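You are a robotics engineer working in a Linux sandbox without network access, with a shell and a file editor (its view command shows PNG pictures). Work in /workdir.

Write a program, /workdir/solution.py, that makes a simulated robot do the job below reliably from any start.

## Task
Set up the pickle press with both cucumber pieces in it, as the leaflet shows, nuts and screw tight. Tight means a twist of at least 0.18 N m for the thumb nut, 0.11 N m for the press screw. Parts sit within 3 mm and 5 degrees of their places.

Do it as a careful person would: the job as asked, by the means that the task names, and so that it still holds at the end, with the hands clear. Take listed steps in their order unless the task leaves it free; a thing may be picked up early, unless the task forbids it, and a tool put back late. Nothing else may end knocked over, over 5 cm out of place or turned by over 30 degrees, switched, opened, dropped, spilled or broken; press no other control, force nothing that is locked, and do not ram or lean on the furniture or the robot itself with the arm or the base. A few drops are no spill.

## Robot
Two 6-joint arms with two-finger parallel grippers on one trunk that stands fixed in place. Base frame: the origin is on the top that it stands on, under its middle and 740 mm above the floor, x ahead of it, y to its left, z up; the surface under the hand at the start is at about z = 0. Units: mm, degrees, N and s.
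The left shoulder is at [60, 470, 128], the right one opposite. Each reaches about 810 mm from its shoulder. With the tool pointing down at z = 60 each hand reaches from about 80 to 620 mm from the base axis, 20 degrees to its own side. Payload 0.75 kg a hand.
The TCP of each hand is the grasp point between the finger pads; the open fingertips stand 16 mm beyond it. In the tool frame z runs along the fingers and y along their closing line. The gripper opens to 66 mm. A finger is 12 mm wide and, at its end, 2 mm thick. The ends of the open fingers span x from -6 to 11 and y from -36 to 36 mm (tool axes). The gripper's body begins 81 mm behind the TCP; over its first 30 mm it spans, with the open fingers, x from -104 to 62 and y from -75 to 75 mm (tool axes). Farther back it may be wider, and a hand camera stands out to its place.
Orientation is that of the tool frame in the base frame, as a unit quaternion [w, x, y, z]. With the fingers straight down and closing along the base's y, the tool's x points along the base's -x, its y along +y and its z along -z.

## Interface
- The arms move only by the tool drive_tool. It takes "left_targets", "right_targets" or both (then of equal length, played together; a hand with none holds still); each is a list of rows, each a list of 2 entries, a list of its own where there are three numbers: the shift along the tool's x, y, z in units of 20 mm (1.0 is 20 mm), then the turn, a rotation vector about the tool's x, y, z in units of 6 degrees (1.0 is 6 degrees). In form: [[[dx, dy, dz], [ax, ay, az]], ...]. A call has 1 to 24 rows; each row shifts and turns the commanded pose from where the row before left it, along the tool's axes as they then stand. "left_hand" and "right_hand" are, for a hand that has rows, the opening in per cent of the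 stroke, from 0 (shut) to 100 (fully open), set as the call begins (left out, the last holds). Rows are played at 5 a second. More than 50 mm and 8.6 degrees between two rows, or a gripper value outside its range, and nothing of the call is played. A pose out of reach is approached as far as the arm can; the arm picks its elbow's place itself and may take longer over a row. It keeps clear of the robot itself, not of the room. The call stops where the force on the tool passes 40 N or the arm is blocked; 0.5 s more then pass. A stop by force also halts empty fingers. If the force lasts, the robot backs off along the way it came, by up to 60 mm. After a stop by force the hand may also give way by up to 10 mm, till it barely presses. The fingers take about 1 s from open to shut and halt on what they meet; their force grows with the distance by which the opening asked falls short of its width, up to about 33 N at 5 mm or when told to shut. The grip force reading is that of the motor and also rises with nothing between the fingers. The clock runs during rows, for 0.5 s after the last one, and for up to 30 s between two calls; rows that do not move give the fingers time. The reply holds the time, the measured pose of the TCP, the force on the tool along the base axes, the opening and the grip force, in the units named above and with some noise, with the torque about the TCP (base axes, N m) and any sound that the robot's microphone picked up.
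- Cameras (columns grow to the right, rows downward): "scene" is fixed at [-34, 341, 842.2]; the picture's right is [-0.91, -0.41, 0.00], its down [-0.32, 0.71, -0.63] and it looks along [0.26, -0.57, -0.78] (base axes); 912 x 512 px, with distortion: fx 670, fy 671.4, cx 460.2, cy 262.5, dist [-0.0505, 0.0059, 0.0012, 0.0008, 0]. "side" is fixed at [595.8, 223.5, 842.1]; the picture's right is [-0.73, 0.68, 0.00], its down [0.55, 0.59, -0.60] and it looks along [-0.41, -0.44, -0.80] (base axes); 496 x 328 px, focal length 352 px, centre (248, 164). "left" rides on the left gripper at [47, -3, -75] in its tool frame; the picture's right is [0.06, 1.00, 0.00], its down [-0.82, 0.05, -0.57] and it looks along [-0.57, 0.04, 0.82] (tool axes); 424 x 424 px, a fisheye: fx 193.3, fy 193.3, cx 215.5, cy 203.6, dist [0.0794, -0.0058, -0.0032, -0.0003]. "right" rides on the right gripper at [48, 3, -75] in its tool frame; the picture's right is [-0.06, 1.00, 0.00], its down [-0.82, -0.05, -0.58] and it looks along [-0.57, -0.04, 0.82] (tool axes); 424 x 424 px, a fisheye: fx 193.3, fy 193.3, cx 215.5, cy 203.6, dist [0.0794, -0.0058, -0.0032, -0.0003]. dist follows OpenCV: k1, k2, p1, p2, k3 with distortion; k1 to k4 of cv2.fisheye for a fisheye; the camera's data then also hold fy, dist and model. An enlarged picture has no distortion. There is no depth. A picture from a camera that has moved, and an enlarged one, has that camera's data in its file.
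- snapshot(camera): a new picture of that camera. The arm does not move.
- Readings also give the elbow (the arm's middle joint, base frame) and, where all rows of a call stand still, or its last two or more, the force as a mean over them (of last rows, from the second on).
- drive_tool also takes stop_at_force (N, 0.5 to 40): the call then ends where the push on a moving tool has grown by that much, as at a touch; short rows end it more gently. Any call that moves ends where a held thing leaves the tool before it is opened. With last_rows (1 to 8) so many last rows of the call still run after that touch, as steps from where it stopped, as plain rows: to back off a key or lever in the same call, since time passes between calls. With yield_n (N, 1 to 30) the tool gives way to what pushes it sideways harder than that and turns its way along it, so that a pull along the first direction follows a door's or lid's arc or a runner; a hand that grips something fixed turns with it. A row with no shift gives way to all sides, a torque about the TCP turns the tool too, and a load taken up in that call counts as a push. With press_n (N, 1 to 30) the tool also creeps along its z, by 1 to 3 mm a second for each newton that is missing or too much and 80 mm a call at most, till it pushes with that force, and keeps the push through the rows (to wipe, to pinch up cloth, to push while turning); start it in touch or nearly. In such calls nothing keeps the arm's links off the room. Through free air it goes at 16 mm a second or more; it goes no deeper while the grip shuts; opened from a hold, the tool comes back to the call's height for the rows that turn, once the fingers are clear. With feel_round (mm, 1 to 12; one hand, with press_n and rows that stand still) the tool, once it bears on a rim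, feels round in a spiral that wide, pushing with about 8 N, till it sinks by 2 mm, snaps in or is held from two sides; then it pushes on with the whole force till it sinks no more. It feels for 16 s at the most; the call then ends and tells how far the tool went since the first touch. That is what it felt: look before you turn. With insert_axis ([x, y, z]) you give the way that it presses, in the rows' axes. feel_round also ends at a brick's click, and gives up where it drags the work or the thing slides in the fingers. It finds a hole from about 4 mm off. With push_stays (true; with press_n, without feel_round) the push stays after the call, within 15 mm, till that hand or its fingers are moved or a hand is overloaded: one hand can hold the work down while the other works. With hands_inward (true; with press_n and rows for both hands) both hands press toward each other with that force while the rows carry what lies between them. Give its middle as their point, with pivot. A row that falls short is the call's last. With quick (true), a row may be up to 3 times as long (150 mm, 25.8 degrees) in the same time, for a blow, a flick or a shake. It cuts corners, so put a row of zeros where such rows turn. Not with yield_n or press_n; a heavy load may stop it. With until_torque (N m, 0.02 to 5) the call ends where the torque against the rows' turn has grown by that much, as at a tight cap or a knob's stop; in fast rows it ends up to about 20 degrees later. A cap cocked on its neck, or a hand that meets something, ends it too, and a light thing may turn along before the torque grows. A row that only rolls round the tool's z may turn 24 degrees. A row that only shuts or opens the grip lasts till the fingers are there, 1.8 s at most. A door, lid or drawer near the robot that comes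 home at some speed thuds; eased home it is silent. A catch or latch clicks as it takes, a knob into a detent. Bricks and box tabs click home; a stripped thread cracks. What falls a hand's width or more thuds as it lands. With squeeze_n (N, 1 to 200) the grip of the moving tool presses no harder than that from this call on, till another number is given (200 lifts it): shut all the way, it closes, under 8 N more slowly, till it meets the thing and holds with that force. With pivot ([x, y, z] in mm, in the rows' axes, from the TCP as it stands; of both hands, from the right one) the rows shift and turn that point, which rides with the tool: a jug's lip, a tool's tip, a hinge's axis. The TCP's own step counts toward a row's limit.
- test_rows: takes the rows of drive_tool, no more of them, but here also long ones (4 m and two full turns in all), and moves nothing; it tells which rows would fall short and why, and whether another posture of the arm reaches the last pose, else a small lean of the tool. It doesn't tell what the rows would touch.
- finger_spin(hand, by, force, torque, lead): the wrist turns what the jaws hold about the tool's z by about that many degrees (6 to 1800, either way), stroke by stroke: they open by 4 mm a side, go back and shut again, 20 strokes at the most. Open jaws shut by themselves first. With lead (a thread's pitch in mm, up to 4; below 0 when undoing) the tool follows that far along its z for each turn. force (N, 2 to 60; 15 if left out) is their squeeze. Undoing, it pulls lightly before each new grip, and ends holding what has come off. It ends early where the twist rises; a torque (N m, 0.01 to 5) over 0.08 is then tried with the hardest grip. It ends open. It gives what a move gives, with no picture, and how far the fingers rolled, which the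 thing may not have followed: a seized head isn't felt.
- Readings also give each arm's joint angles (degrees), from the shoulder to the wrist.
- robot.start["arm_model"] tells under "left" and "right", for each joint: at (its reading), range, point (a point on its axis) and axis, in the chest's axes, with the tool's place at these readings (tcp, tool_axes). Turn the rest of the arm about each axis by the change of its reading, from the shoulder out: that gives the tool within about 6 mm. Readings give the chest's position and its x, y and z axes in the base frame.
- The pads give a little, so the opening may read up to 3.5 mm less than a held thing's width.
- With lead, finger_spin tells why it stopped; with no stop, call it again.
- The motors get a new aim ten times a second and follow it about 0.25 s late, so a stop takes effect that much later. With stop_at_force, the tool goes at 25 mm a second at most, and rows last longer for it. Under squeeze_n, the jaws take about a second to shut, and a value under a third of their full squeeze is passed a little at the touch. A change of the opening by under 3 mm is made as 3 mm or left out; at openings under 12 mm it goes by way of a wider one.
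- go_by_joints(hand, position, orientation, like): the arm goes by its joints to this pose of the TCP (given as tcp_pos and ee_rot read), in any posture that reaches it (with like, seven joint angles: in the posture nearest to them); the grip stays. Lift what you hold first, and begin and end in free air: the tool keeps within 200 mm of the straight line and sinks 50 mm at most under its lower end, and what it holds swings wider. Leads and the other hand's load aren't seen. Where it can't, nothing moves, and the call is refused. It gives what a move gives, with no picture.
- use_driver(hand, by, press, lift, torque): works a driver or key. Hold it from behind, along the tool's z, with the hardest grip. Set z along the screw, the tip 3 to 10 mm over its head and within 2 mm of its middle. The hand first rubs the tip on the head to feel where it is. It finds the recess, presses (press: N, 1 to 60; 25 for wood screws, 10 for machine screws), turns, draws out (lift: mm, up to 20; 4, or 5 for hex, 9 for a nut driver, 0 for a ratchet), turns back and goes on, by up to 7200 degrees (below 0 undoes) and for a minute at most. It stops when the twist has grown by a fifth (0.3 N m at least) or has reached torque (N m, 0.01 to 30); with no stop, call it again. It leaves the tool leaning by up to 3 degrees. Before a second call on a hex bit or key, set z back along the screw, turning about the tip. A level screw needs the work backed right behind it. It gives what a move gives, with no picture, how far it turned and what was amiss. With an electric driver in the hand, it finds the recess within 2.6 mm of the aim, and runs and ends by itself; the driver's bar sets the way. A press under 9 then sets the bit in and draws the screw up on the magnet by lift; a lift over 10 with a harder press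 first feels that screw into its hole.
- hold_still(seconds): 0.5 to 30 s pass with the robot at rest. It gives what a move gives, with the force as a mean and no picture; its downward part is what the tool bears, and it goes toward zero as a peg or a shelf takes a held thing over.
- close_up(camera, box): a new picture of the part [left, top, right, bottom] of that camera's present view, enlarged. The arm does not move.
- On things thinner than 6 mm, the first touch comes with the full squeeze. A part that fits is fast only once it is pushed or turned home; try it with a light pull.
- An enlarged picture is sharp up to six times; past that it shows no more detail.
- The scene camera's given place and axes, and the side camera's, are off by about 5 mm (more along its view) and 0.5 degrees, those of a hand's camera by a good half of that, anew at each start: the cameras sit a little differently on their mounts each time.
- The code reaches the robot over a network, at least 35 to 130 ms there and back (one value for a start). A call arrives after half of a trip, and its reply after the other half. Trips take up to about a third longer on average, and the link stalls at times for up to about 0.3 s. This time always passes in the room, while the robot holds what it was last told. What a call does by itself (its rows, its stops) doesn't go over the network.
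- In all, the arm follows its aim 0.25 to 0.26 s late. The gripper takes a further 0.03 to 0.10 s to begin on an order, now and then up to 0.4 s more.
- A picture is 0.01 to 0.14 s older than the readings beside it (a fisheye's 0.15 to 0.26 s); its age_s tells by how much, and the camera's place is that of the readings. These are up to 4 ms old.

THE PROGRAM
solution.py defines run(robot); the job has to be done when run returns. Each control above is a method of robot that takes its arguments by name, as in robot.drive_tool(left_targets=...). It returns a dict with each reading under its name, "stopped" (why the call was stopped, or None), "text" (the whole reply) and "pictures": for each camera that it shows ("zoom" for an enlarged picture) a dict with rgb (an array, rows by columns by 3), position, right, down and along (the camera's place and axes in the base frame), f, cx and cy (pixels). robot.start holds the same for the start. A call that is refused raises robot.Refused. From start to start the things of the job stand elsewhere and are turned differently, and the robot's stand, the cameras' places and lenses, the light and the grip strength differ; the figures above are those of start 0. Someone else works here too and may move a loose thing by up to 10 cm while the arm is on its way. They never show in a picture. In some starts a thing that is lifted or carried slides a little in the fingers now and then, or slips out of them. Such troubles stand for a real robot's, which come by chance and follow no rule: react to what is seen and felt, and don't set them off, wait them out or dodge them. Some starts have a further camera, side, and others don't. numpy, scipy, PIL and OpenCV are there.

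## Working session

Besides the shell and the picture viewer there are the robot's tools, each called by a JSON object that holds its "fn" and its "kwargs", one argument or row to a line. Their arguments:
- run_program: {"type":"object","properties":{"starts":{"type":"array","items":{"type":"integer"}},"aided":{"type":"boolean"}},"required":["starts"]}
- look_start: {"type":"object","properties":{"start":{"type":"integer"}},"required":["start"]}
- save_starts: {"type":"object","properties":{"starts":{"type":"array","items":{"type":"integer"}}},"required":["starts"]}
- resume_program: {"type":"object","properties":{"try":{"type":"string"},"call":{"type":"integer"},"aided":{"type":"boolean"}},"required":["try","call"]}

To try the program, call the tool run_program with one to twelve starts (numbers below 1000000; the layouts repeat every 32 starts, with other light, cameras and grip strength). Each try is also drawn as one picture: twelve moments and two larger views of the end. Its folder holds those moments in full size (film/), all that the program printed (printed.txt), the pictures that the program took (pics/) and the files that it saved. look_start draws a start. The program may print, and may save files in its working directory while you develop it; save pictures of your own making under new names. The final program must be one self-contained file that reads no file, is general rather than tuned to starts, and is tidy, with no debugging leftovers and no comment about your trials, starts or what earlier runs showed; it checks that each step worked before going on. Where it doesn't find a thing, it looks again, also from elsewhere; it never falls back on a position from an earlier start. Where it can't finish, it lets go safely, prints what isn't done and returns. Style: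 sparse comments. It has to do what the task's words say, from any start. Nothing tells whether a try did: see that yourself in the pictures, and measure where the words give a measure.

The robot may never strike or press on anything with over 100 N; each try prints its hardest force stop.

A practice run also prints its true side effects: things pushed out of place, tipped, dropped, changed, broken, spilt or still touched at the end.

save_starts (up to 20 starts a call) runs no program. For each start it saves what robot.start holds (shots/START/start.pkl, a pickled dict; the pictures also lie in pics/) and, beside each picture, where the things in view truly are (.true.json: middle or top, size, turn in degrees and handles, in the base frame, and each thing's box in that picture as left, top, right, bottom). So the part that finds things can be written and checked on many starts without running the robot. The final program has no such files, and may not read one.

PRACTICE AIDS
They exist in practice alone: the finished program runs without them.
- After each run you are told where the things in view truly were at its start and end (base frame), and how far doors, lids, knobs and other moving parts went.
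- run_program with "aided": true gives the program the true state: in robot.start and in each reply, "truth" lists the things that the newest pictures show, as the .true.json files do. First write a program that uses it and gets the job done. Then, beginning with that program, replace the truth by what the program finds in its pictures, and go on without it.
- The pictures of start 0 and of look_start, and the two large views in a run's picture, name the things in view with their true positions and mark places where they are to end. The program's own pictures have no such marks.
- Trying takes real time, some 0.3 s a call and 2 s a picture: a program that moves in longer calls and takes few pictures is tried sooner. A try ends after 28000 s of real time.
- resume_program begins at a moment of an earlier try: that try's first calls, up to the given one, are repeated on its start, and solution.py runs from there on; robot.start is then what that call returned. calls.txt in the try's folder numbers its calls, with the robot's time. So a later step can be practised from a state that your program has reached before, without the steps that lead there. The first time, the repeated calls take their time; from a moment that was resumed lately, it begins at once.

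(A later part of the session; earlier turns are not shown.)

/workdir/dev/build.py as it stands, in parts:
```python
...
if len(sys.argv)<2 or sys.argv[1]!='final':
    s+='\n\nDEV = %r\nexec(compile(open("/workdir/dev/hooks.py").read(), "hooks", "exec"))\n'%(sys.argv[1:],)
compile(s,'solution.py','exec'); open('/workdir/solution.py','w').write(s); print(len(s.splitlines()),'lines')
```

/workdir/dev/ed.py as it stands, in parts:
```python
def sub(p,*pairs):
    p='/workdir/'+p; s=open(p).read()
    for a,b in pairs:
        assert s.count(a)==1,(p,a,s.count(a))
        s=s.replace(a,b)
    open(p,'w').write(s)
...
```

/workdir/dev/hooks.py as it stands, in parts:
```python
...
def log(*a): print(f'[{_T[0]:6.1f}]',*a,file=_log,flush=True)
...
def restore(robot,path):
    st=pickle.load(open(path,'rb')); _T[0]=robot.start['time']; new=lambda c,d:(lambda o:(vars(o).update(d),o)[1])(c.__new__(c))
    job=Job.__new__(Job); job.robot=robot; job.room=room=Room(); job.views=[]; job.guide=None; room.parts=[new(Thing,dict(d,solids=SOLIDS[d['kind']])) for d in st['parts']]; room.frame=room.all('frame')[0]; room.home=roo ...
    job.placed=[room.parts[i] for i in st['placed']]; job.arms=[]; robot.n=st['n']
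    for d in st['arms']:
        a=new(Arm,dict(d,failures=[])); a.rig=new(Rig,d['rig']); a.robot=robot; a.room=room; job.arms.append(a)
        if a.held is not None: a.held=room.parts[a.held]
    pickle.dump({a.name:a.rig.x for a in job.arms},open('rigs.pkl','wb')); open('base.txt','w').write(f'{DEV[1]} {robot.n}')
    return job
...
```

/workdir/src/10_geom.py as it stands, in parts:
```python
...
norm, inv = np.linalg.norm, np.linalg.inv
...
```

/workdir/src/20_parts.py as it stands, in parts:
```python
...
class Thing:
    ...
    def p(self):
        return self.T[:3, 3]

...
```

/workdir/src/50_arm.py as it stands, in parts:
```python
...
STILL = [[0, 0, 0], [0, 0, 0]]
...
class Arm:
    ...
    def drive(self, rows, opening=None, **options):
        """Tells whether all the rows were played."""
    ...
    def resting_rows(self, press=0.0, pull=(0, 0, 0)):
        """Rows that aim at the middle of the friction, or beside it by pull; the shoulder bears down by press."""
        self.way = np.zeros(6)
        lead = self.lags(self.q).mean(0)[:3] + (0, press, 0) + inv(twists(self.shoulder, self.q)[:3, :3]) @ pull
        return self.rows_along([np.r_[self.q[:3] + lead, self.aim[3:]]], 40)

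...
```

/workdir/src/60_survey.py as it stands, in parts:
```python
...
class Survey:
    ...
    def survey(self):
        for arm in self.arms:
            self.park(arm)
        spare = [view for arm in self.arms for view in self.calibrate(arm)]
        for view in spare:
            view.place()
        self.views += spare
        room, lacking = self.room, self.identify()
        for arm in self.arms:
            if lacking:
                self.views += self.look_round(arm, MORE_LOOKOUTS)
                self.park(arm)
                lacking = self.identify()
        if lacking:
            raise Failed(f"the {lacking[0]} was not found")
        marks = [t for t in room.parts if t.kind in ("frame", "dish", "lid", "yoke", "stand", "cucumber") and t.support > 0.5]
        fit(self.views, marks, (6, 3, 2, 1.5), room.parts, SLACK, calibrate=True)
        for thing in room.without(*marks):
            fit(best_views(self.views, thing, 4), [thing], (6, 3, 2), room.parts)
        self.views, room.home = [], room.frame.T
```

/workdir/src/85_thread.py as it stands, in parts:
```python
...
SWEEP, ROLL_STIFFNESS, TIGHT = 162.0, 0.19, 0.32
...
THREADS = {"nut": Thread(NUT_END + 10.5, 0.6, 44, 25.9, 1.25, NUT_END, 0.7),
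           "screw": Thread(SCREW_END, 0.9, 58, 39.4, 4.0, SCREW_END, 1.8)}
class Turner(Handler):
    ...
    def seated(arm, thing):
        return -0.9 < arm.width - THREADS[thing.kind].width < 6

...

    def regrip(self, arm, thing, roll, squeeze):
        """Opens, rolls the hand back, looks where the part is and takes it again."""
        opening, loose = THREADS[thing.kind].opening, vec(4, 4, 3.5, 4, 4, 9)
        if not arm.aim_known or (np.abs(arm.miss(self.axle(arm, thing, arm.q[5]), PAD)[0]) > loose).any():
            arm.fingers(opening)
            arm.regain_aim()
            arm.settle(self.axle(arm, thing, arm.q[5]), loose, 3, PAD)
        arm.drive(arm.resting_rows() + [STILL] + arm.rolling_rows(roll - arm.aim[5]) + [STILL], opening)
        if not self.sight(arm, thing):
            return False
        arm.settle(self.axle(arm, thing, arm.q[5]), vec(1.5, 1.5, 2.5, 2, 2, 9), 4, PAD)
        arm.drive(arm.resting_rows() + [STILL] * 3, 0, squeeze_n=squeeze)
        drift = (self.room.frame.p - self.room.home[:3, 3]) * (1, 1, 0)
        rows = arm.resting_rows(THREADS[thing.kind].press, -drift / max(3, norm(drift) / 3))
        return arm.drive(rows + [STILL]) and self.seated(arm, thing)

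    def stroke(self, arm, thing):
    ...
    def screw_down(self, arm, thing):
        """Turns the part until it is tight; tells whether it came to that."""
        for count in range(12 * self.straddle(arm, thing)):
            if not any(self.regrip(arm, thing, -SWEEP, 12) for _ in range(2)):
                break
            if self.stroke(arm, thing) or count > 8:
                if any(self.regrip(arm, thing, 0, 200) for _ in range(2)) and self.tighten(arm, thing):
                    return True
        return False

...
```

{"fn": "resume_program", "kwargs": {
  "try": "046_start116",
  "call": 178
}}

```text
start 116: the program ran to its end; ended at 610 s after 204 calls; force stops 0; side effects: none; picture: runs/047_start116/film.png
truly, at the start (base frame, mm): enamel dish middle [437.0, 248.0, 25.0], turned -13.0 degrees; cucumber piece middle [187.0, 299.0, 15.0], turned 11.0 degrees; cucumber piece middle [119.0, 61.0, 15.0], turned -92.0 degrees; drop lid middle [422.0, -343.0, 15.0], turned -3.0 degrees; yoke bar middle [277.0, -32.0, 8.0], turned -82.0 degrees; thumb nut middle [198.0, -341.0, 8.0], turned -155.0 degrees; thumb nut middle [151.0, -251.0, 8.0], turned 76.0 degrees; press screw middle [148.0, -46.0, 21.0], turned 166.0 degrees; press frame middle [395.0, -70.0, 62.0], turned -90.0 degrees; bamboo board middle [252.0, 168.0, 5.0], turned -52.0 degrees; screw stand middle [300.0, -248.0, 11.0], turned -90.0 degrees; new cartridge middle [335.0, 350.0, 38.0], turned 90.0 degrees; leaflet middle [602.0, -59.0, 133.0], turned -89.0 degrees; lock knob middle [355.0, 520.0, 159.0], turned -90.0 degrees; sealing collar middle [355.0, 520.0, 116.0], turned -90.0 degrees; filter housing middle [355.0, 520.0, 87.0], turned 90.0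 degrees
truly, at the end (base frame, mm): enamel dish middle [395.0, -62.0, 47.0], turned -90.0 degrees; cucumber piece middle [419.0, -57.0, 41.0], turned -90.0 degrees; cucumber piece middle [376.0, -62.0, 41.0], turned -89.0 degrees; drop lid middle [395.0, -62.0, 71.0], turned 90.0 degrees; yoke bar middle [396.0, -63.0, 100.0], turned -90.0 degrees; thumb nut middle [396.0, -152.0, 116.0], turned -167.0 degrees; thumb nut middle [396.0, 28.0, 116.0], turned -11.0 degrees; press screw middle [148.0, -46.0, 21.0], turned 166.0 degrees; lock knob middle [355.0, 520.0, 159.0], turned -90.0 degrees; filter housing middle [355.0, 520.0, 87.0], turned 90.0 degrees; new cartridge middle [335.0, 350.0, 38.0], turned 90.0 degrees; stained cartridge middle [355.0, 520.0, 70.0], turned 90.0 degrees; screw stand middle [300.0, -248.0, 11.0], turned -90.0 degrees; bamboo board middle [252.0, 168.0, 5.0], turned -52.0 degrees; leaflet middle [614.0, 550.0, 133.0], turned -90.0 degrees; steel tray middle [335.0, 710.0, 14.0], turned -90.0 degrees
```

{"fn": "resume_program", "kwargs": {
  "try": "046_start113",
  "call": 197
}}

```text
start 113: the program ran to its end; ended at 623 s after 188 calls; force stops 0; side effects: none; picture: runs/048_start113/film.png
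truly, at the start (base frame, mm): enamel dish middle [367.0, 168.0, 25.0], turned -104.0 degrees; cucumber piece middle [145.0, -5.0, 15.0], turned -60.0 degrees; cucumber piece middle [102.0, 187.0, 15.0], turned -115.0 degrees; drop lid middle [465.0, -397.0, 15.0], turned 146.0 degrees; yoke bar middle [50.0, -222.0, 8.0], turned -175.0 degrees; thumb nut middle [218.0, -2.0, 8.0], turned -7.0 degrees; thumb nut middle [159.0, -99.0, 8.0], turned 132.0 degrees; press screw middle [281.0, -278.0, 21.0], turned 67.0 degrees; press frame middle [345.0, -120.0, 62.0], turned -90.0 degrees; bamboo board middle [225.0, 95.0, 5.0], turned -90.0 degrees; new cartridge middle [285.0, 300.0, 38.0], turned 90.0 degrees; screw stand middle [257.0, -318.0, 11.0], turned -86.0 degrees; leaflet middle [559.0, -68.0, 133.0], turned -91.0 degrees; lock knob middle [305.0, 470.0, 159.0], turned -90.0 degrees; sealing collar middle [305.0, 470.0, 116.0], turned -90.0 degrees; filter housing middle [305.0, 470.0, 87.0], turned 90.0 degrees
truly, at the end (base frame, mm): enamel dish middle [339.0, -125.0, 47.0], turned -86.0 degrees; cucumber piece middle [318.0, -122.0, 41.0], turned -86.0 degrees; cucumber piece middle [361.0, -114.0, 41.0], turned -86.0 degrees; drop lid middle [339.0, -125.0, 71.0], turned 94.0 degrees; yoke bar middle [339.0, -125.0, 100.0], turned 94.0 degrees; thumb nut middle [345.0, -216.0, 116.0], turned -82.0 degrees; thumb nut middle [332.0, -36.0, 116.0], turned 112.0 degrees; press screw middle [281.0, -278.0, 21.0], turned 67.0 degrees; sealing collar middle [305.0, 470.0, 116.0], turned -90.0 degrees; filter housing middle [305.0, 470.0, 87.0], turned 90.0 degrees; stained cartridge middle [305.0, 470.0, 70.0], turned 90.0 degrees; new cartridge middle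 [285.0, 300.0, 38.0], turned 90.0 degrees; screw stand middle [257.0, -318.0, 11.0], turned -86.0 degrees; leaflet middle [564.0, 500.0, 133.0], turned -90.0 degrees; press frame middle [338.0, -126.0, 62.0], turned -86.0 degrees; steel tray middle [285.0, 660.0, 14.0], turned -90.0 degrees
```

```bash
cd /workdir && for r in 047_start116 048_start113; do echo == $r; grep -E "stroke|TIGHT|!!|FIND" runs/$r/log.txt | cut -c1-130; done; cat src/70_plan.py
```

```text
== 047_start116
[ 329.4]   stroke False [ 395.88 -160.87  132.41] q5 161 M 0.03 w 26.9 F [-0.6  0.3  3.7]
[ 339.1]   stroke False [ 395.37 -160.97  130.7 ] q5 162 M 0.04 w 26.9 F [-2.  -0.6  0. ]
[ 349.9]   stroke False [ 395.18 -160.77  129.2 ] q5 161 M 0.0 w 26.5 F [ 0.1 -0.1 -0.1]
[ 360.9]   stroke False [ 393.95 -161.88  130.09] q5 161 M 0.01 w 26.2 F [-4.  -5.1 -0.1]
[ 373.8]   stroke False [ 394.15 -161.98  130.78] q5 161 M 0.04 w 26.2 F [-0.9 -2.3  3. ]
[ 386.7]   stroke False [ 394.25 -161.58  129.49] q5 162 M 0.01 w 26.2 F [ 0.  -1.4  4.3]
[ 397.3]   stroke True [ 394.27 -161.16  129.5 ] q5 63 M -0.18 w 26.5 F [0.6 0.8 0.5]
[ 405.8]   TIGHTEN #251 True q5 3 M 0.34 lag 1.68 w 26.5
[ 490.1]   stroke False [395.29  18.84 133.23] q5 161 M 0.03 w 26.2 F [-1.  0.  1.]
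[ 499.9]   stroke False [393.36  20.08 130.15] q5 161 M 0.03 w 26.2 F [ 4.4 -6.7  8.7]
[ 511.0]   stroke False [395.09  26.81 130.71] q5 161 M 0.07 w 26.2 F [1.1 1.6 5.3]
[ 529.0]   stroke False [395.05  28.26 130.28] q5 161 M 0.02 w 27.5 F [-5.9  6.7  2.3]
[ 541.9]   stroke False [396.16  27.58 130.96] q5 161 M 0.04 w 27.5 F [-6.7  8.   0.2]
[ 557.2]   stroke False [394.8   28.87 128.04] q5 161 M 0.06 w 27.5 F [-7.8  9.7  0.3]
[ 570.9]   stroke False [395.61  28.36 127.56] q5 161 M 0.12 w 26.2 F [ 3.8 -4.4  9.8]
[ 580.7]   stroke True [397.14  27.58 133.98] q5 -153 M -0.04 w 26.5 F [-1.8  3.4 -0.8]
[ 600.5]   TIGHTEN #375 True q5 6 M 0.38 lag 1.55 w 26.9
== 048_start113
[ 366.3]   stroke False [348.56 -34.77 130.63] q5 161 M 0.03 w 27.6 F [2.6 4.8 7.8]
[ 377.4]   stroke False [347.14 -34.98 130.22] q5 162 M 0.02 w 26.9 F [-2.5 -2.1  0.4]
[ 388.5]   stroke False [343.44 -35.79 129.43] q5 161 M -0.01 w 26.4 F [1.7 4.7 7.6]
[ 401.4]   stroke False [341.71 -36.27 129.25] q5 161 M 0.06 w 26.4 F [-3.8 -4.1  0.7]
[ 414.7]   stroke False [340.52 -35.66 127.45] q5 162 M 0.03 w 26.4 F [-1.5 -2.6 -0.1]
[ 427.9]   stroke False [338.41 -36.31 126.76] q5 161 M 0.04 w 26.4 F [-4.5 -6.   0.3]
[ 440.8]   stroke True [338.11 -35.73 127.94] q5 55 M -0.02 w 26.6 F [1.9 1.9 0.7]
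[ 457.9]   TIGHTEN #281 True q5 22 M 0.34 lag 1.67 w 25.9
[ 465.2]   FIND_FRAME #288 frame [ 338.   -126.43   -0.31] h92.1 t0.1 s0.98/193
[ 520.4]   stroke False [ 343.88 -215.3   133.43] q5 161 M 0.08 w 27.4 F [-5.8 -4.5 -0.2]
[ 532.2]   stroke False [ 344.74 -218.2   130.73] q5 161 M 0.05 w 27.4 F [-5.3 -5.8  0.9]
[ 543.6]   stroke False [ 347.04 -217.74  130.42] q5 161 M 0.05 w 27.4 F [-2.8 -3.7  0.7]
[ 556.7]   stroke False [ 347.23 -218.63  130.23] q5 162 M 0.02 w 27.6 F [-2.8 -4.9  0.8]
[ 571.1]   stroke False [ 347.51 -219.76  129.52] q5 162 M 0.0 w 27.6 F [-5.1 -6.6  0. ]
[ 584.2]   stroke False [ 348.23 -219.34  129.42] q5 162 M 0.05 w 27.6 F [-3.  -4.1  0. ]
[ 597.0]   stroke True [ 349.71 -220.58  128.92] q5 86 M -0.12 w 26.4 F [0.8 1.3 0.4]
[ 614.4]   TIGHTEN #378 True q5 20 M 0.34 lag 1.90 w 25.9


# ---------------------------------------------------------------- choosing grips

HOVER = 50.0
COMFORT = {"cucumber": 3, "screw": 25}  # the room that the hand likes to have round it at the part's goal
LEANS = ((0, 0), (16, 4), (-16, 4), (28, 8), (-28, 8))
TIPPING = ((40, -50, 0), (-50, 40, 12), (0, 0, 25), (20, 20, 30), (-20, -20, 30))  # first lean, last lean, cost

# G is the tool's pose in the part's frame; a grip that is not final serves only to move the part elsewhere.
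Grip = namedtuple("Grip", "G opening width cost final")
Move = namedtuple("Move", "cost arm grip goal final")
NO_MOVE = Move(np.inf, None, None, None, False)


def pinch(x, y, z, yaw, lean):
    """The tool from above with its fingertips at this place, leaning about the closing line."""
    return flat(x, y, z + 0.09 * abs(lean), yaw) @ DOWN @ shift(z=-4) @ turn(y=lean) @ shift(z=-12)


def unrolled(thing):
    """The pose of a cucumber or screw with its y axis level; a screw may also stand on its knob."""
    axis = thing.T[:3, 2]
    if thing.kind == "cucumber":
        return flat(*thing.p, heading(axis)) @ turn(y=tilt(thing.T))
    if thing.kind == "screw" and axis[2] < -0.8:
        return flat(*thing.p, heading(thing.p - (60, np.copysign(470, thing.p[1]), 0))) @ turn(x=180)
    if thing.kind == "screw":
        return flat(*thing.p, heading(-axis)) @ turn(y=-tilt(thing.T))
    return thing.T


def screw_grips():
    """The screw can be stood up only with the hand leaning over its knob and the camera on the side of its shaft."""
    grips = []
    for flip, roll in itertools.product((0, 180), (0, 20, -20)):
        def at(z, lean, back):
            return shift(z=z) @ turn(z=roll) @ turn(y=90 - lean) @ turn(z=flip) @ DOWN @ shift(-3, 0, -back)

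        for (lean, cost), opening in itertools.product(LEANS, (52,) if roll else (60, 51)):
            final = flip == 180 and lean > 20
            cost = cost * (not final) + (60 - opening) / 3 + abs(roll) / 3
            grips.append(Grip(at(0, lean, 9 if roll else 3), opening, 42, cost, final))
        grips += [Grip(at(-28, lean, 6), 26, 12, 4 + abs(roll) / 5 - lean / 4, False) for lean in (0, -20, -45)]
    return grips


def grips_of(thing):
    kind, rounds, grips = thing.kind, range(0, 360, 20), []
    if kind == "screw":
        return screw_grips()
    for lean, cost in LEANS + ((4, 2), (-4, 2)) * (kind == "nut"):
        if kind == "dish":
            walls = [(x, s * (DISH_W - DISH_WALL) / 2, 0, abs(x) / 10) for s in (-1, 1) for x in (-20, 0, 20)]
            walls += [(s * (DISH_L - DISH_WALL) / 2, 0, 90, 12) for s in (-1, 1)]
            grips += [Grip(pinch(x, y, DISH_H - 24, yaw + flip, lean), 26, DISH_WALL, cost + more, True)
                      for x, y, yaw, more in walls for flip in (0, 180)]
        elif kind == "cucumber":
            grips += [Grip(turn(y=-90) @ turn(x=roll) @ pinch(x, 0, -7, flip, lean), opening, 30,
                           cost + abs(x) / 6 + abs(roll) / 5 + (48 - opening) / 3, True)
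                      for x in (0, -25, 25) for flip in (0, 180) for roll, opening in ((0, 48), (0, 38), (15, 40), (-15, 40))]
        elif kind == "yoke":
            grips += [Grip(turn(z=flip) @ pinch(x, 0, 3, 0, lean), 52, 34, cost + abs(x - 20) / 8, True)
                      for x in (-45, -20, 0, 20, 45) for flip in (0, 180)]
        else:
            grips += [Grip(pinch(0, 0, 12 if kind == "lid" else 5, yaw, lean) @ shift(-2), 46, 28, cost,
                           kind == "lid" or abs(lean) < 5) for yaw in rounds]
    return grips


def awkwardness(arm, T, opening, skip, comfort=12.0):
    """What speaks against a pose of the hand; infinite if it cannot be taken."""
    if not arm.reaches(T) or not arm.reaches(shift(z=6) @ T):
        return np.inf
    q = arm.rig.solve(T)
    balls = arm.balls(q, hand_balls(opening))
    body = balls[balls[:, 3] > 0]
    if tilt(T) < 160:
        balls = np.vstack([balls, body - np.r_[HOVER * T[:3, 2], 0]])
    gaps = arm.room.gaps(balls, skip)
    tight = min(gaps[:-1].min(), (body[:, 2] - body[:, 3]).min() - 6)
    if tight < 0.5:
        return np.inf
    limits = np.minimum(q - Q_LOW, Q_HIGH - q)
    return (18 * max(0, 1 - tight / comfort) ** 2 + max(0, 15 - gaps[-1]) / 4 + np.maximum(0, 12 - limits).sum() / 3
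            + max(0, 15 - arm.elbow_room(q)) / 4 + abs(q[5]) / 90 + 10 * sum(norm(between(T, F)) < 14 for F in arm.failures))


def free_spots(room, thing):
    """Places on the table where the thing has room, the best first."""
    skin, spots = thing.skin(), []
    base = {"cucumber": shift(z=CUCUMBER_R) @ turn(y=90), "screw": shift(z=21) @ turn(y=-90)}.get(thing.kind, pose())
    turned = [turn(z=yaw) @ base for yaw in ((0,) if thing.kind == "nut" else range(0, 360, 30))]
    balls = np.array([np.column_stack([apply(T, skin), np.zeros(len(skin))]) for T in turned])
    for x, y in itertools.product(range(130, 450, 25), range(-400, 260, 25)):
        for T, gap in zip(turned, room.gaps(balls + (x, y, 0, 0), [thing]).min(0)):
            if gap > 9:
                spots.append((max(0, 40 - gap) / 3 + norm(thing.p[:2] - (x, y)) / 150, shift(x, y) @ T))
    return sorted(spots, key=lambda s: s[0])


def tipping(arms, room, nut):
    """A quarter turn of an overturned nut toward upright, or a move to where there is room for that."""
    flipped, spots, moves = tilt(nut.T) > 135, free_spots(room, nut), []
    middle = apply(nut.T, (0, 0, 6 if flipped else 10))
    yaws = range(0, 360, 20) if flipped else heading(nut.T[:3, 2]) + vec(0, 180)

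    def hand(x, y, z, yaw, lean):
        return flat(x, y, z, yaw) @ DOWN @ turn(y=lean) @ shift(-3.5, 0, -12)

    for arm in arms:
        near = [(cost, *T[:2, 3]) for cost, T in spots if 250 < norm(T[:2, 3] - arm.shoulder[:2]) < 580][:20]
        ends = [(cost + sum(awkwardness(arm, hand(x, y, 10, way, lean), 46, [nut], 30) for lean in TIPPING[0][:2]), x, y, way)
                for cost, x, y in near for way in range(0, 360, 30)]
        for (cost, x, y, way), yaw, (first, last, more) in itertools.product(sorted(ends)[:1], yaws, TIPPING):
            G = inv(nut.T) @ hand(*middle, yaw, first)
            goal = hand(x, y, 0, way, last) @ inv(G)
            if tilt(goal) < tilt(nut.T) + 45:
                goal = shift(z=-apply(goal, nut.skin())[:, 2].min()) @ goal
                start = more + awkwardness(arm, nut.T @ G, 46, [nut], 30)
                moves.append(Move(start + cost, arm, Grip(G, 46, 28, 0, False), goal, False))
    return min(moves, key=lambda m: m.cost, default=NO_MOVE)


def plan(arms, room, thing, goals):
    """The next move of a part: straight to one of its goals, or to a spot from where that can be done."""
    if thing.kind == "nut" and tilt(thing.T) > 45:
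        return tipping(arms, room, thing)
    thing.T = unrolled(thing)
    skip, comfort = room.all(thing.kind) if thing.kind == "cucumber" else [thing], COMFORT.get(thing.kind, 12)
    starts, ends, moves = [], [], []
    for arm, grip in itertools.product(arms, grips_of(thing)):
        start = grip.cost + awkwardness(arm, thing.T @ grip.G, grip.opening, [thing])
        costs = [awkwardness(arm, goal @ grip.G, grip.width + 4, skip, comfort) for goal in goals if grip.final] or [np.inf]
        starts.append((start, arm, grip))
        ends.append((min(costs) + grip.cost, arm, grip))
        moves.append(Move(start + min(costs), arm, grip, goals[np.argmin(costs)], True))
    best = min(moves, key=lambda m: m.cost)
    starts, ends = (sorted((o for o in options if o[0] < np.inf), key=lambda o: o[0])[:40] for options in (starts, ends))

    def cheapest(options, spot):
        found = np.inf, None, None
        for cost, arm, grip in options:
            if cost < found[0] and norm(spot[:2, 3] - arm.shoulder[:2]) < 680:
                found = min(found, (cost + awkwardness(arm, spot @ grip.G, grip.opening, [thing]), arm, grip),
                            key=lambda o: o[0])
        return found

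    if starts and ends and best.cost > 18 + ends[0][0]:
        tried = 0
        for cost, spot in free_spots(room, thing):
            if tried > 40 or 14 + cost + starts[0][0] + ends[0][0] > best.cost:
                break
            second = cheapest(ends, spot)[0]
            first, arm, grip = cheapest(starts, spot) if second < np.inf else (np.inf, None, None)
            tried += first < np.inf
            best = min(best, Move(14 + cost + first + second, arm, grip, spot, False), key=lambda m: m.cost)
    return best


def dragging(arms, room, thing):
    """An arm, its pose with the fingertips on top of a part that is hemmed in, and the shift that frees the part most."""
    skin = apply(thing.T, thing.skin())
    balls, top = np.column_stack([skin, np.zeros(len(skin))]), skin[:, 2].max()

    def freedom(way):
        gaps = room.gaps(balls + np.outer((0, 0.15, 0.4, 0.7, 1), np.r_[way, 0])[:, None], [thing]).min(0)
        return min(gaps[-1], 30) + 5 * min(0, gaps.min() - gaps[0])

    way = max((apply(turn(z=a), (length, 0, 0)) for length in (25, 45) for a in range(0, 360, 15)), key=freedom)
    poses = [flat(*thing.p[:2], top, yaw) @ DOWN @ shift(-4, 0, -16) for yaw in range(0, 360, 15)]
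    cost, arm, T = min(((awkwardness(arm, T, 20, [thing]) + awkwardness(arm, pose(way) @ T, 20, [thing]), arm, T)
                        for arm in arms for T in poses), key=lambda o: o[0])
    if cost == np.inf:
        raise Failed(f"no hand can get at the {thing.kind}")
    return arm, inv(thing.T) @ T, pose(way)
```

```bash
cd /workdir && cat src/20_parts.py
```

```text
# ---------------------------------------------------------------- the parts

BASE_TOP, SEAT_Z, SEAT_TOP, SHOULDER_Z, STUD_TOP, POST_X = 20.0, 22.0, 28.0, 92.0, 124.0, 90.0
DISH_L, DISH_W, DISH_H, DISH_WALL, DISH_FLOOR = 130.0, 85.0, 50.0, 3.0, 4.0
CUCUMBER_R, LID_H, YOKE_H, NUT_H, HUB_H, STAND_H = 15.0, 30.0, 16.0, 16.0, 4.0, 22.0
KNOB_HALF, LOBES, SCREW_TIP = 9.0, 1.4, -51.0
NUT_START, NUT_END, SCREW_START, SCREW_END = 115.0, 108.0, 154.0, 137.0

# Solids are upright prisms: length, width, corner radius, bottom, top, x of the middle, wall.
SOLIDS = {
    "frame": [(224, 130, 2, 0, BASE_TOP, 0, 0), (147, 102, 12, BASE_TOP, SEAT_TOP, 0, 6)]
    + [(16, 16, 8, BASE_TOP, SHOULDER_Z, x, 0) for x in (-POST_X, POST_X)]
    + [(8, 8, 4, SHOULDER_Z, STUD_TOP, x, 0) for x in (-POST_X, POST_X)],
    "dish": [(DISH_L, DISH_W, 10, 0, DISH_H, 0, DISH_WALL), (DISH_L, DISH_W, 10, 0, DISH_FLOOR, 0, 0)],
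    "cucumber": [(30, 30, 15, -50, 50, 0, 0)],
    "lid": [(118, 73, 8, 0, 8, 0, 0), (28, 28, 14, 8, LID_H, 0, 0)],
    "yoke": [(216, 34, 1, 0, YOKE_H, 0, 0)],
    "nut": [(28, 28, 14, HUB_H, NUT_H, 0, 0), (17, 17, 8.5, 0, HUB_H, 0, 0)],
    "screw": [(42, 42, 21, -KNOB_HALF, KNOB_HALF, 0, 0), (12, 12, 6, SCREW_TIP, -KNOB_HALF, 0, 0)],
    "stand": [(48, 48, 1, 0, STAND_H, 0, 0)],
    "board": [(100, 112, 1, 0, 9, 0, 0)],
    "cartridge": [(54, 54, 27, 0, 75, 0, 0)],
}


def prism_distance(P, solid):
    length, width, r, bottom, top, x, wall = solid
    a, b = np.abs(P[..., 0] - x) - length / 2 + r, np.abs(P[..., 1]) - width / 2 + r
    side = np.hypot(np.maximum(a, 0), np.maximum(b, 0)) + np.minimum(np.maximum(a, b), 0) - r
    if wall:
        side = np.abs(side + wall / 2) - wall / 2
    up = np.maximum(bottom - P[..., 2], P[..., 2] - top)
    return np.hypot(np.maximum(side, 0), np.maximum(up, 0)) + np.minimum(np.maximum(side, up), 0)


@lru_cache(maxsize=None)
def rim_points(length, width, r, step=4.0):
    """Points round a rounded rectangle, with their outward normals."""
    points, normals = [], []
    for k in range(4):
        a, b = (length / 2, width / 2) if k % 2 == 0 else (width / 2, length / 2)
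        n, m = int(2 * (b - r) / step), (int(np.clip(r / 2, 4, 7)) if r > 2.5 else 0)
        arc = (np.arange(m) + 0.5) * np.pi / 2 / max(m, 1)
        out = np.column_stack([np.cos(arc), np.sin(arc), 0 * arc])
        side = np.column_stack([np.full(n, a), ((np.arange(n) + 0.5) / max(n, 1) * 2 - 1) * (b - r), np.zeros(n)])
        R = turn(z=90 * k)
        points.append(apply(R, np.vstack([side, vec(a - r, b - r, 0) + r * out])))
        normals.append(apply(R, np.vstack([np.tile(vec(1, 0, 0), (n, 1)), out])))
    return np.vstack(points), np.vstack(normals)


# An edge is (points, tangents, outward directions, look); the look says what changes across it.

def loop(length, width, r, z, look, x=0.0):
    P, N = rim_points(length, width, r)
    return P + (x, 0, z), np.cross((0, 0, 1), N), N, look


def ring(r, z, look, x=0.0):
    return loop(2 * r, 2 * r, r, z, look, x)


def outline(eye, length, width, r, bottom, top, look):
    P, T, N, _ = loop(length, width, r, 0, look)
    near = ((eye - P) * N).sum(1) > 0
    if eye[2] < bottom:
        near = ~near
    P[:, 2] = np.where(near, bottom, top)
    return P, T, N, look


def end_arc(eye, r, z, outward, look):
    """The half of an end face's rim that is part of the outline."""
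    P, T, N, _ = ring(r, z, look)
    keep = (unit(eye - P) * N).sum(1) * np.sign((z - eye[2]) * outward) > 0.12
    return P[keep], T[keep], unit(N[keep] + (0, 0, outward)), look


def knob_rims(eye, outward):
    """At a grazing angle the knob's end face may look pale, and then its near rim shows."""
    slope = (eye[2] * outward - 8) / norm(eye[:2])
    P, T, N, look = ring(20.2, 8.3 * outward, "band")
    near = ((unit(eye - P) * N).sum(1) > 0.12) & (-0.45 < slope < (0.25 if outward > 0 else 0.05))
    rims = [(P[near], T[near], 0 * N[near] + (0, 0, outward), look)]
    return rims if -0.45 < slope < 0.05 else rims + [end_arc(eye, 20.6, 7.6 * outward, outward, "red")]


def flanks(eye, r, bottom, top, look, x=0.0):
    d = eye[:2] - (x, 0)
    z = np.linspace(bottom, top, max(3, int((top - bottom) / 2.5)) if norm(d) > 1.3 * r else 0)
    a = np.arctan2(d[1], d[0]) + np.arccos(min(1, r / (norm(d) + 1e-9))) * np.repeat([1, -1], len(z))
    N = np.column_stack([np.cos(a), np.sin(a), 0 * a])
    return r * N + np.column_stack([0 * a + x, 0 * a, np.tile(z, 2)]), np.tile(vec(0, 0, 1), (len(a), 1)), N, look


def edges_of(kind, eye):
    if kind == "frame":
        studs = [e for x in (-POST_X, POST_X)
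                 for e in (flanks(eye, 4, SHOULDER_Z + 3, STUD_TOP - 2, "steel", x), ring(3, STUD_TOP, "steel", x))]
        return [outline(eye, 224, 130, 1, 0, BASE_TOP, "wood")] + studs
    if kind == "dish":
        return [loop(DISH_L - 2.4, DISH_W - 2.4, 8.8, DISH_H - 0.8, "bead")]
    if kind == "cucumber":
        return [flanks(eye, 14.7, -48, 48, "green")] + [
            end_arc(eye, 14.7, 49.8 * s, s, "green") for s in (-1, 1)]
    if kind == "lid":
        return [outline(eye, 117.2, 72.2, 8, 0, 8, "wood"), ring(10.5, LID_H, "disc")]
    if kind == "yoke":
        return [outline(eye, 215.6, 33.6, 1, 0, YOKE_H, "wood"), ring(6.5, YOKE_H, "hole"), ring(12, YOKE_H, "insert")] + [
            ring(4.6, YOKE_H, "hole", x) for x in (-POST_X, POST_X)]
    if kind == "nut":
        rise = unit(eye - (0, 0, NUT_H / 2))[2]
        if abs(rise) > 0.55:
            return [ring(13.85, NUT_H if rise > 0 else HUB_H, "brass"), ring(4.37, NUT_H if rise > 0 else 0.8, "bore")]
        return [flanks(eye, 13.5, HUB_H + 1, NUT_H - 1, "brass"), flanks(eye, 8.5, 0.5, HUB_H - 1, "brass")] + [
            end_arc(eye, r, z, way, "brass") for r, z, way in ((13.7, NUT_H, 1), (13.7, HUB_H, -1), (8.5, 0, -1))]
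    if kind == "screw":
        return [flanks(eye, 5.8, SCREW_TIP + 9, -12, "steel"), end_arc(eye, 3.8, SCREW_TIP + 0.7, -1, "tip"),
                flanks(eye, 21.2, -5, 5, "red")] + knob_rims(eye, -1) + knob_rims(eye, 1)
    if kind == "stand":
        return [outline(eye, 48, 48, 1, 0, STAND_H, "wood"), ring(6.2, STAND_H, "hole")]
    if kind == "cartridge":
        return [ring(27, 75, "disc")]
    return [outline(eye, 100, 112, 1, 0, 8, "brass")]


# Weights of red, green and blue that give a value which rises outward across the edge.
LOOKS = {
    "wood": (-1, 0, 1), "hole": (1, 0, 0), "bore": (0.5, 0.5, -0.7), "disc": (1, 0, -1), "insert": (0, -0.6, 1),
    "green": (0.5, -1, 0.62), "red": (-1, 1, 0), "brass": (-0.5, -0.5, 1), "dark": (0.4, 0.3, 0.3),
    "bead": (1, 0, -0.6), "band": (0, 1, 0),
}

RESTING = vec(30, 30, 0.3, 0.15, 0.15, 20)


class Thing:
    def __init__(self, kind, T, sigma=RESTING, solids=None):
        self.kind, self.T, self.sigma, self.solids = kind, T, sigma, solids or SOLIDS[kind]
        self.axes = np.eye(3)  # of sigma, which says how far a fit may move the thing
        self.score, self.support, self.seen = 0.0, 0.0, 0

    @property
    def p(self):
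        return self.T[:3, 3]

    def distance(self, P):
        Q = apply(inv(self.T), P)
        return np.min([prism_distance(Q, s) for s in self.solids], axis=0)

    def edges(self, origin):
        return edges_of(self.kind, apply(inv(self.T), origin))

    def skin(self):
        """Points on the surface, in the thing's own frame."""
        return np.vstack([rim_points(length, width, r, 14)[0][::1 + (2 * r == width)] + (x, 0, z)
                          for length, width, r, bottom, top, x, _ in self.solids
                          for z in np.linspace(bottom, top, 2 + int((top - bottom) / 25))])


# The finger's cross-section along the tool's z: z, x from, x to, y from, y to (y from the pad).
FINGER = np.array([(16, -1, 9.5, 0, 2), (-35, -22, 19, 6, 21), (-48, -27, 29, 8, 25), (-60, -31, 27, 9, 25),
                   (-72, -22, 23, 10, 25)], float)


def finger_points(width, side, low=-72.0, high=16.0, step=6.0):
    z = np.linspace(low, high, int((high - low) / step) + 1)
    x0, x1, y0, y1 = (np.interp(z, FINGER[::-1, 0], FINGER[::-1, k]) for k in (1, 2, 3, 4))
    return np.vstack([np.column_stack([x0 + (x1 - x0) * a, side * (width / 2 + y), z])
                      for a in np.linspace(0, 1, 4) for y in (y0, y1)])


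def gripper_pieces(width):
    rail = np.array([(x, y, z) for x, z in ((-22, -66), (22, -74)) for y in (-75, -30, 0, 30, 75)], float)
    return [finger_points(width, s, *span) for s in (-1, 1) for span in ((-35, 16), (-72, -36))] + [rail]


# The rest of the hand as balls (x, y, z, radius): rail, the two cameras, motor and wrist.
BODY = np.array([(0, y, -99, 23) for y in (-56, -28, 0, 28, 56)] + [(48, 0, -82, 17), (30, 0, -105, 20)]
                + [(x, y, z, 22) for x, z in ((-50, -116), (-84, -116), (-99, -128)) for y in (-6, 6)]
                + [(0, 0, z, 38) for z in (-130, -165, -200)], float)
HULL = [(204, 180, 10, -240, -60, -28, 0), (80, 120, 10, -60, 26, 0, 0)]


@lru_cache(maxsize=64)
def hand_balls(width):
    fingers = np.vstack([finger_points(width, s, step=9.0) for s in (-1, 1)])
    return np.vstack([np.column_stack([fingers, np.zeros(len(fingers))]), BODY])


class Fingers(Thing):
    """The open fingers, whose outline shows where the camera sits on the hand."""

    def __init__(self, view):
        super().__init__("fingers", view.tool, vec(4, 4, 4, 1e-3, 1e-3, 1e-3), [(1, 1, 0, 0, 1, 0, 0)])
        self.width = view.width

    def edges(self, origin):
        lines = (((8.5, 0.2, 16), (0, 0.2, 16), (0, -1, 0.5)), ((-1.4, 0.45, 14), (-17, 5.3, -24), (-1, -1, 0)),
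                 ((9.8, 2.5, 14), (16.6, 15.1, -20), (1, 1, 0)))
        out = []
        for side, (a, b, n) in itertools.product((-1, 1), lines):
            mirror = vec(1, side, 1)
            P = (np.linspace(a, b, 14) + (0, self.width / 2, 0)) * mirror
            out.append((P, np.tile(unit(P[1] - P[0]), (14, 1)), np.tile(unit(vec(*n)) * mirror, (14, 1)), "dark"))
        return out
```

```bash
cd /workdir && cat > /tmp/e.py <<'E'
from ed import *
sub('src/85_thread.py',('''        drift = (self.room.frame.p - self.room.home[:3, 3]) * (1, 1, 0)
        rows = arm.resting_rows(THREADS[thing.kind].press, -drift / max(3, norm(drift) / 3))
        return arm.drive(rows + [STILL]) and self.seated(arm, thing)
''','''        return arm.drive(arm.resting_rows(THREADS[thing.kind].press, pull) + [STILL]) and self.seated(arm, thing)

    def homeward(self):
        """A slight pull that keeps the strokes from walking the loose frame away."""
        drift = (self.room.frame.p - self.room.home) * (1, 1, 0)
        return -drift / max(3.5, norm(drift) / 2.7)
'''),('def regrip(self, arm, thing, roll, squeeze):','def regrip(self, arm, thing, roll, squeeze, pull=(0, 0, 0)):'),
('self.regrip(arm, thing, -SWEEP, 12)','self.regrip(arm, thing, -SWEEP, 12, self.homeward())'))
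sub('src/60_survey.py',('room.home = [], room.frame.T','room.home = [], room.frame.p.copy()'))
sub('dev/hooks.py',("room.home=room.frame.T\n","room.home=room.frame.p.copy()\n"))
E
PYTHONPATH=dev python3 /tmp/e.py; python3 dev/build.py; cat > dev/sum.sh <<'E'
#!/bin/bash
# irregular events of a batch
for r in /workdir/runs/$1_*; do echo "== $(basename $r) $(grep TIGHTEN $r/log.txt | awk '{for(i=1;i<=NF;i++) if($i=="M") printf "%s ",$(i+1)}')"; grep -E "!!|left the tool|force on|blocked|REFUSED|FIND_FRAME|DRAG|leant|PLAN none|spot #" $r/log.txt | cut -c1-130; done
E
chmod +x dev/sum.sh
```

```text
1938 lines
```

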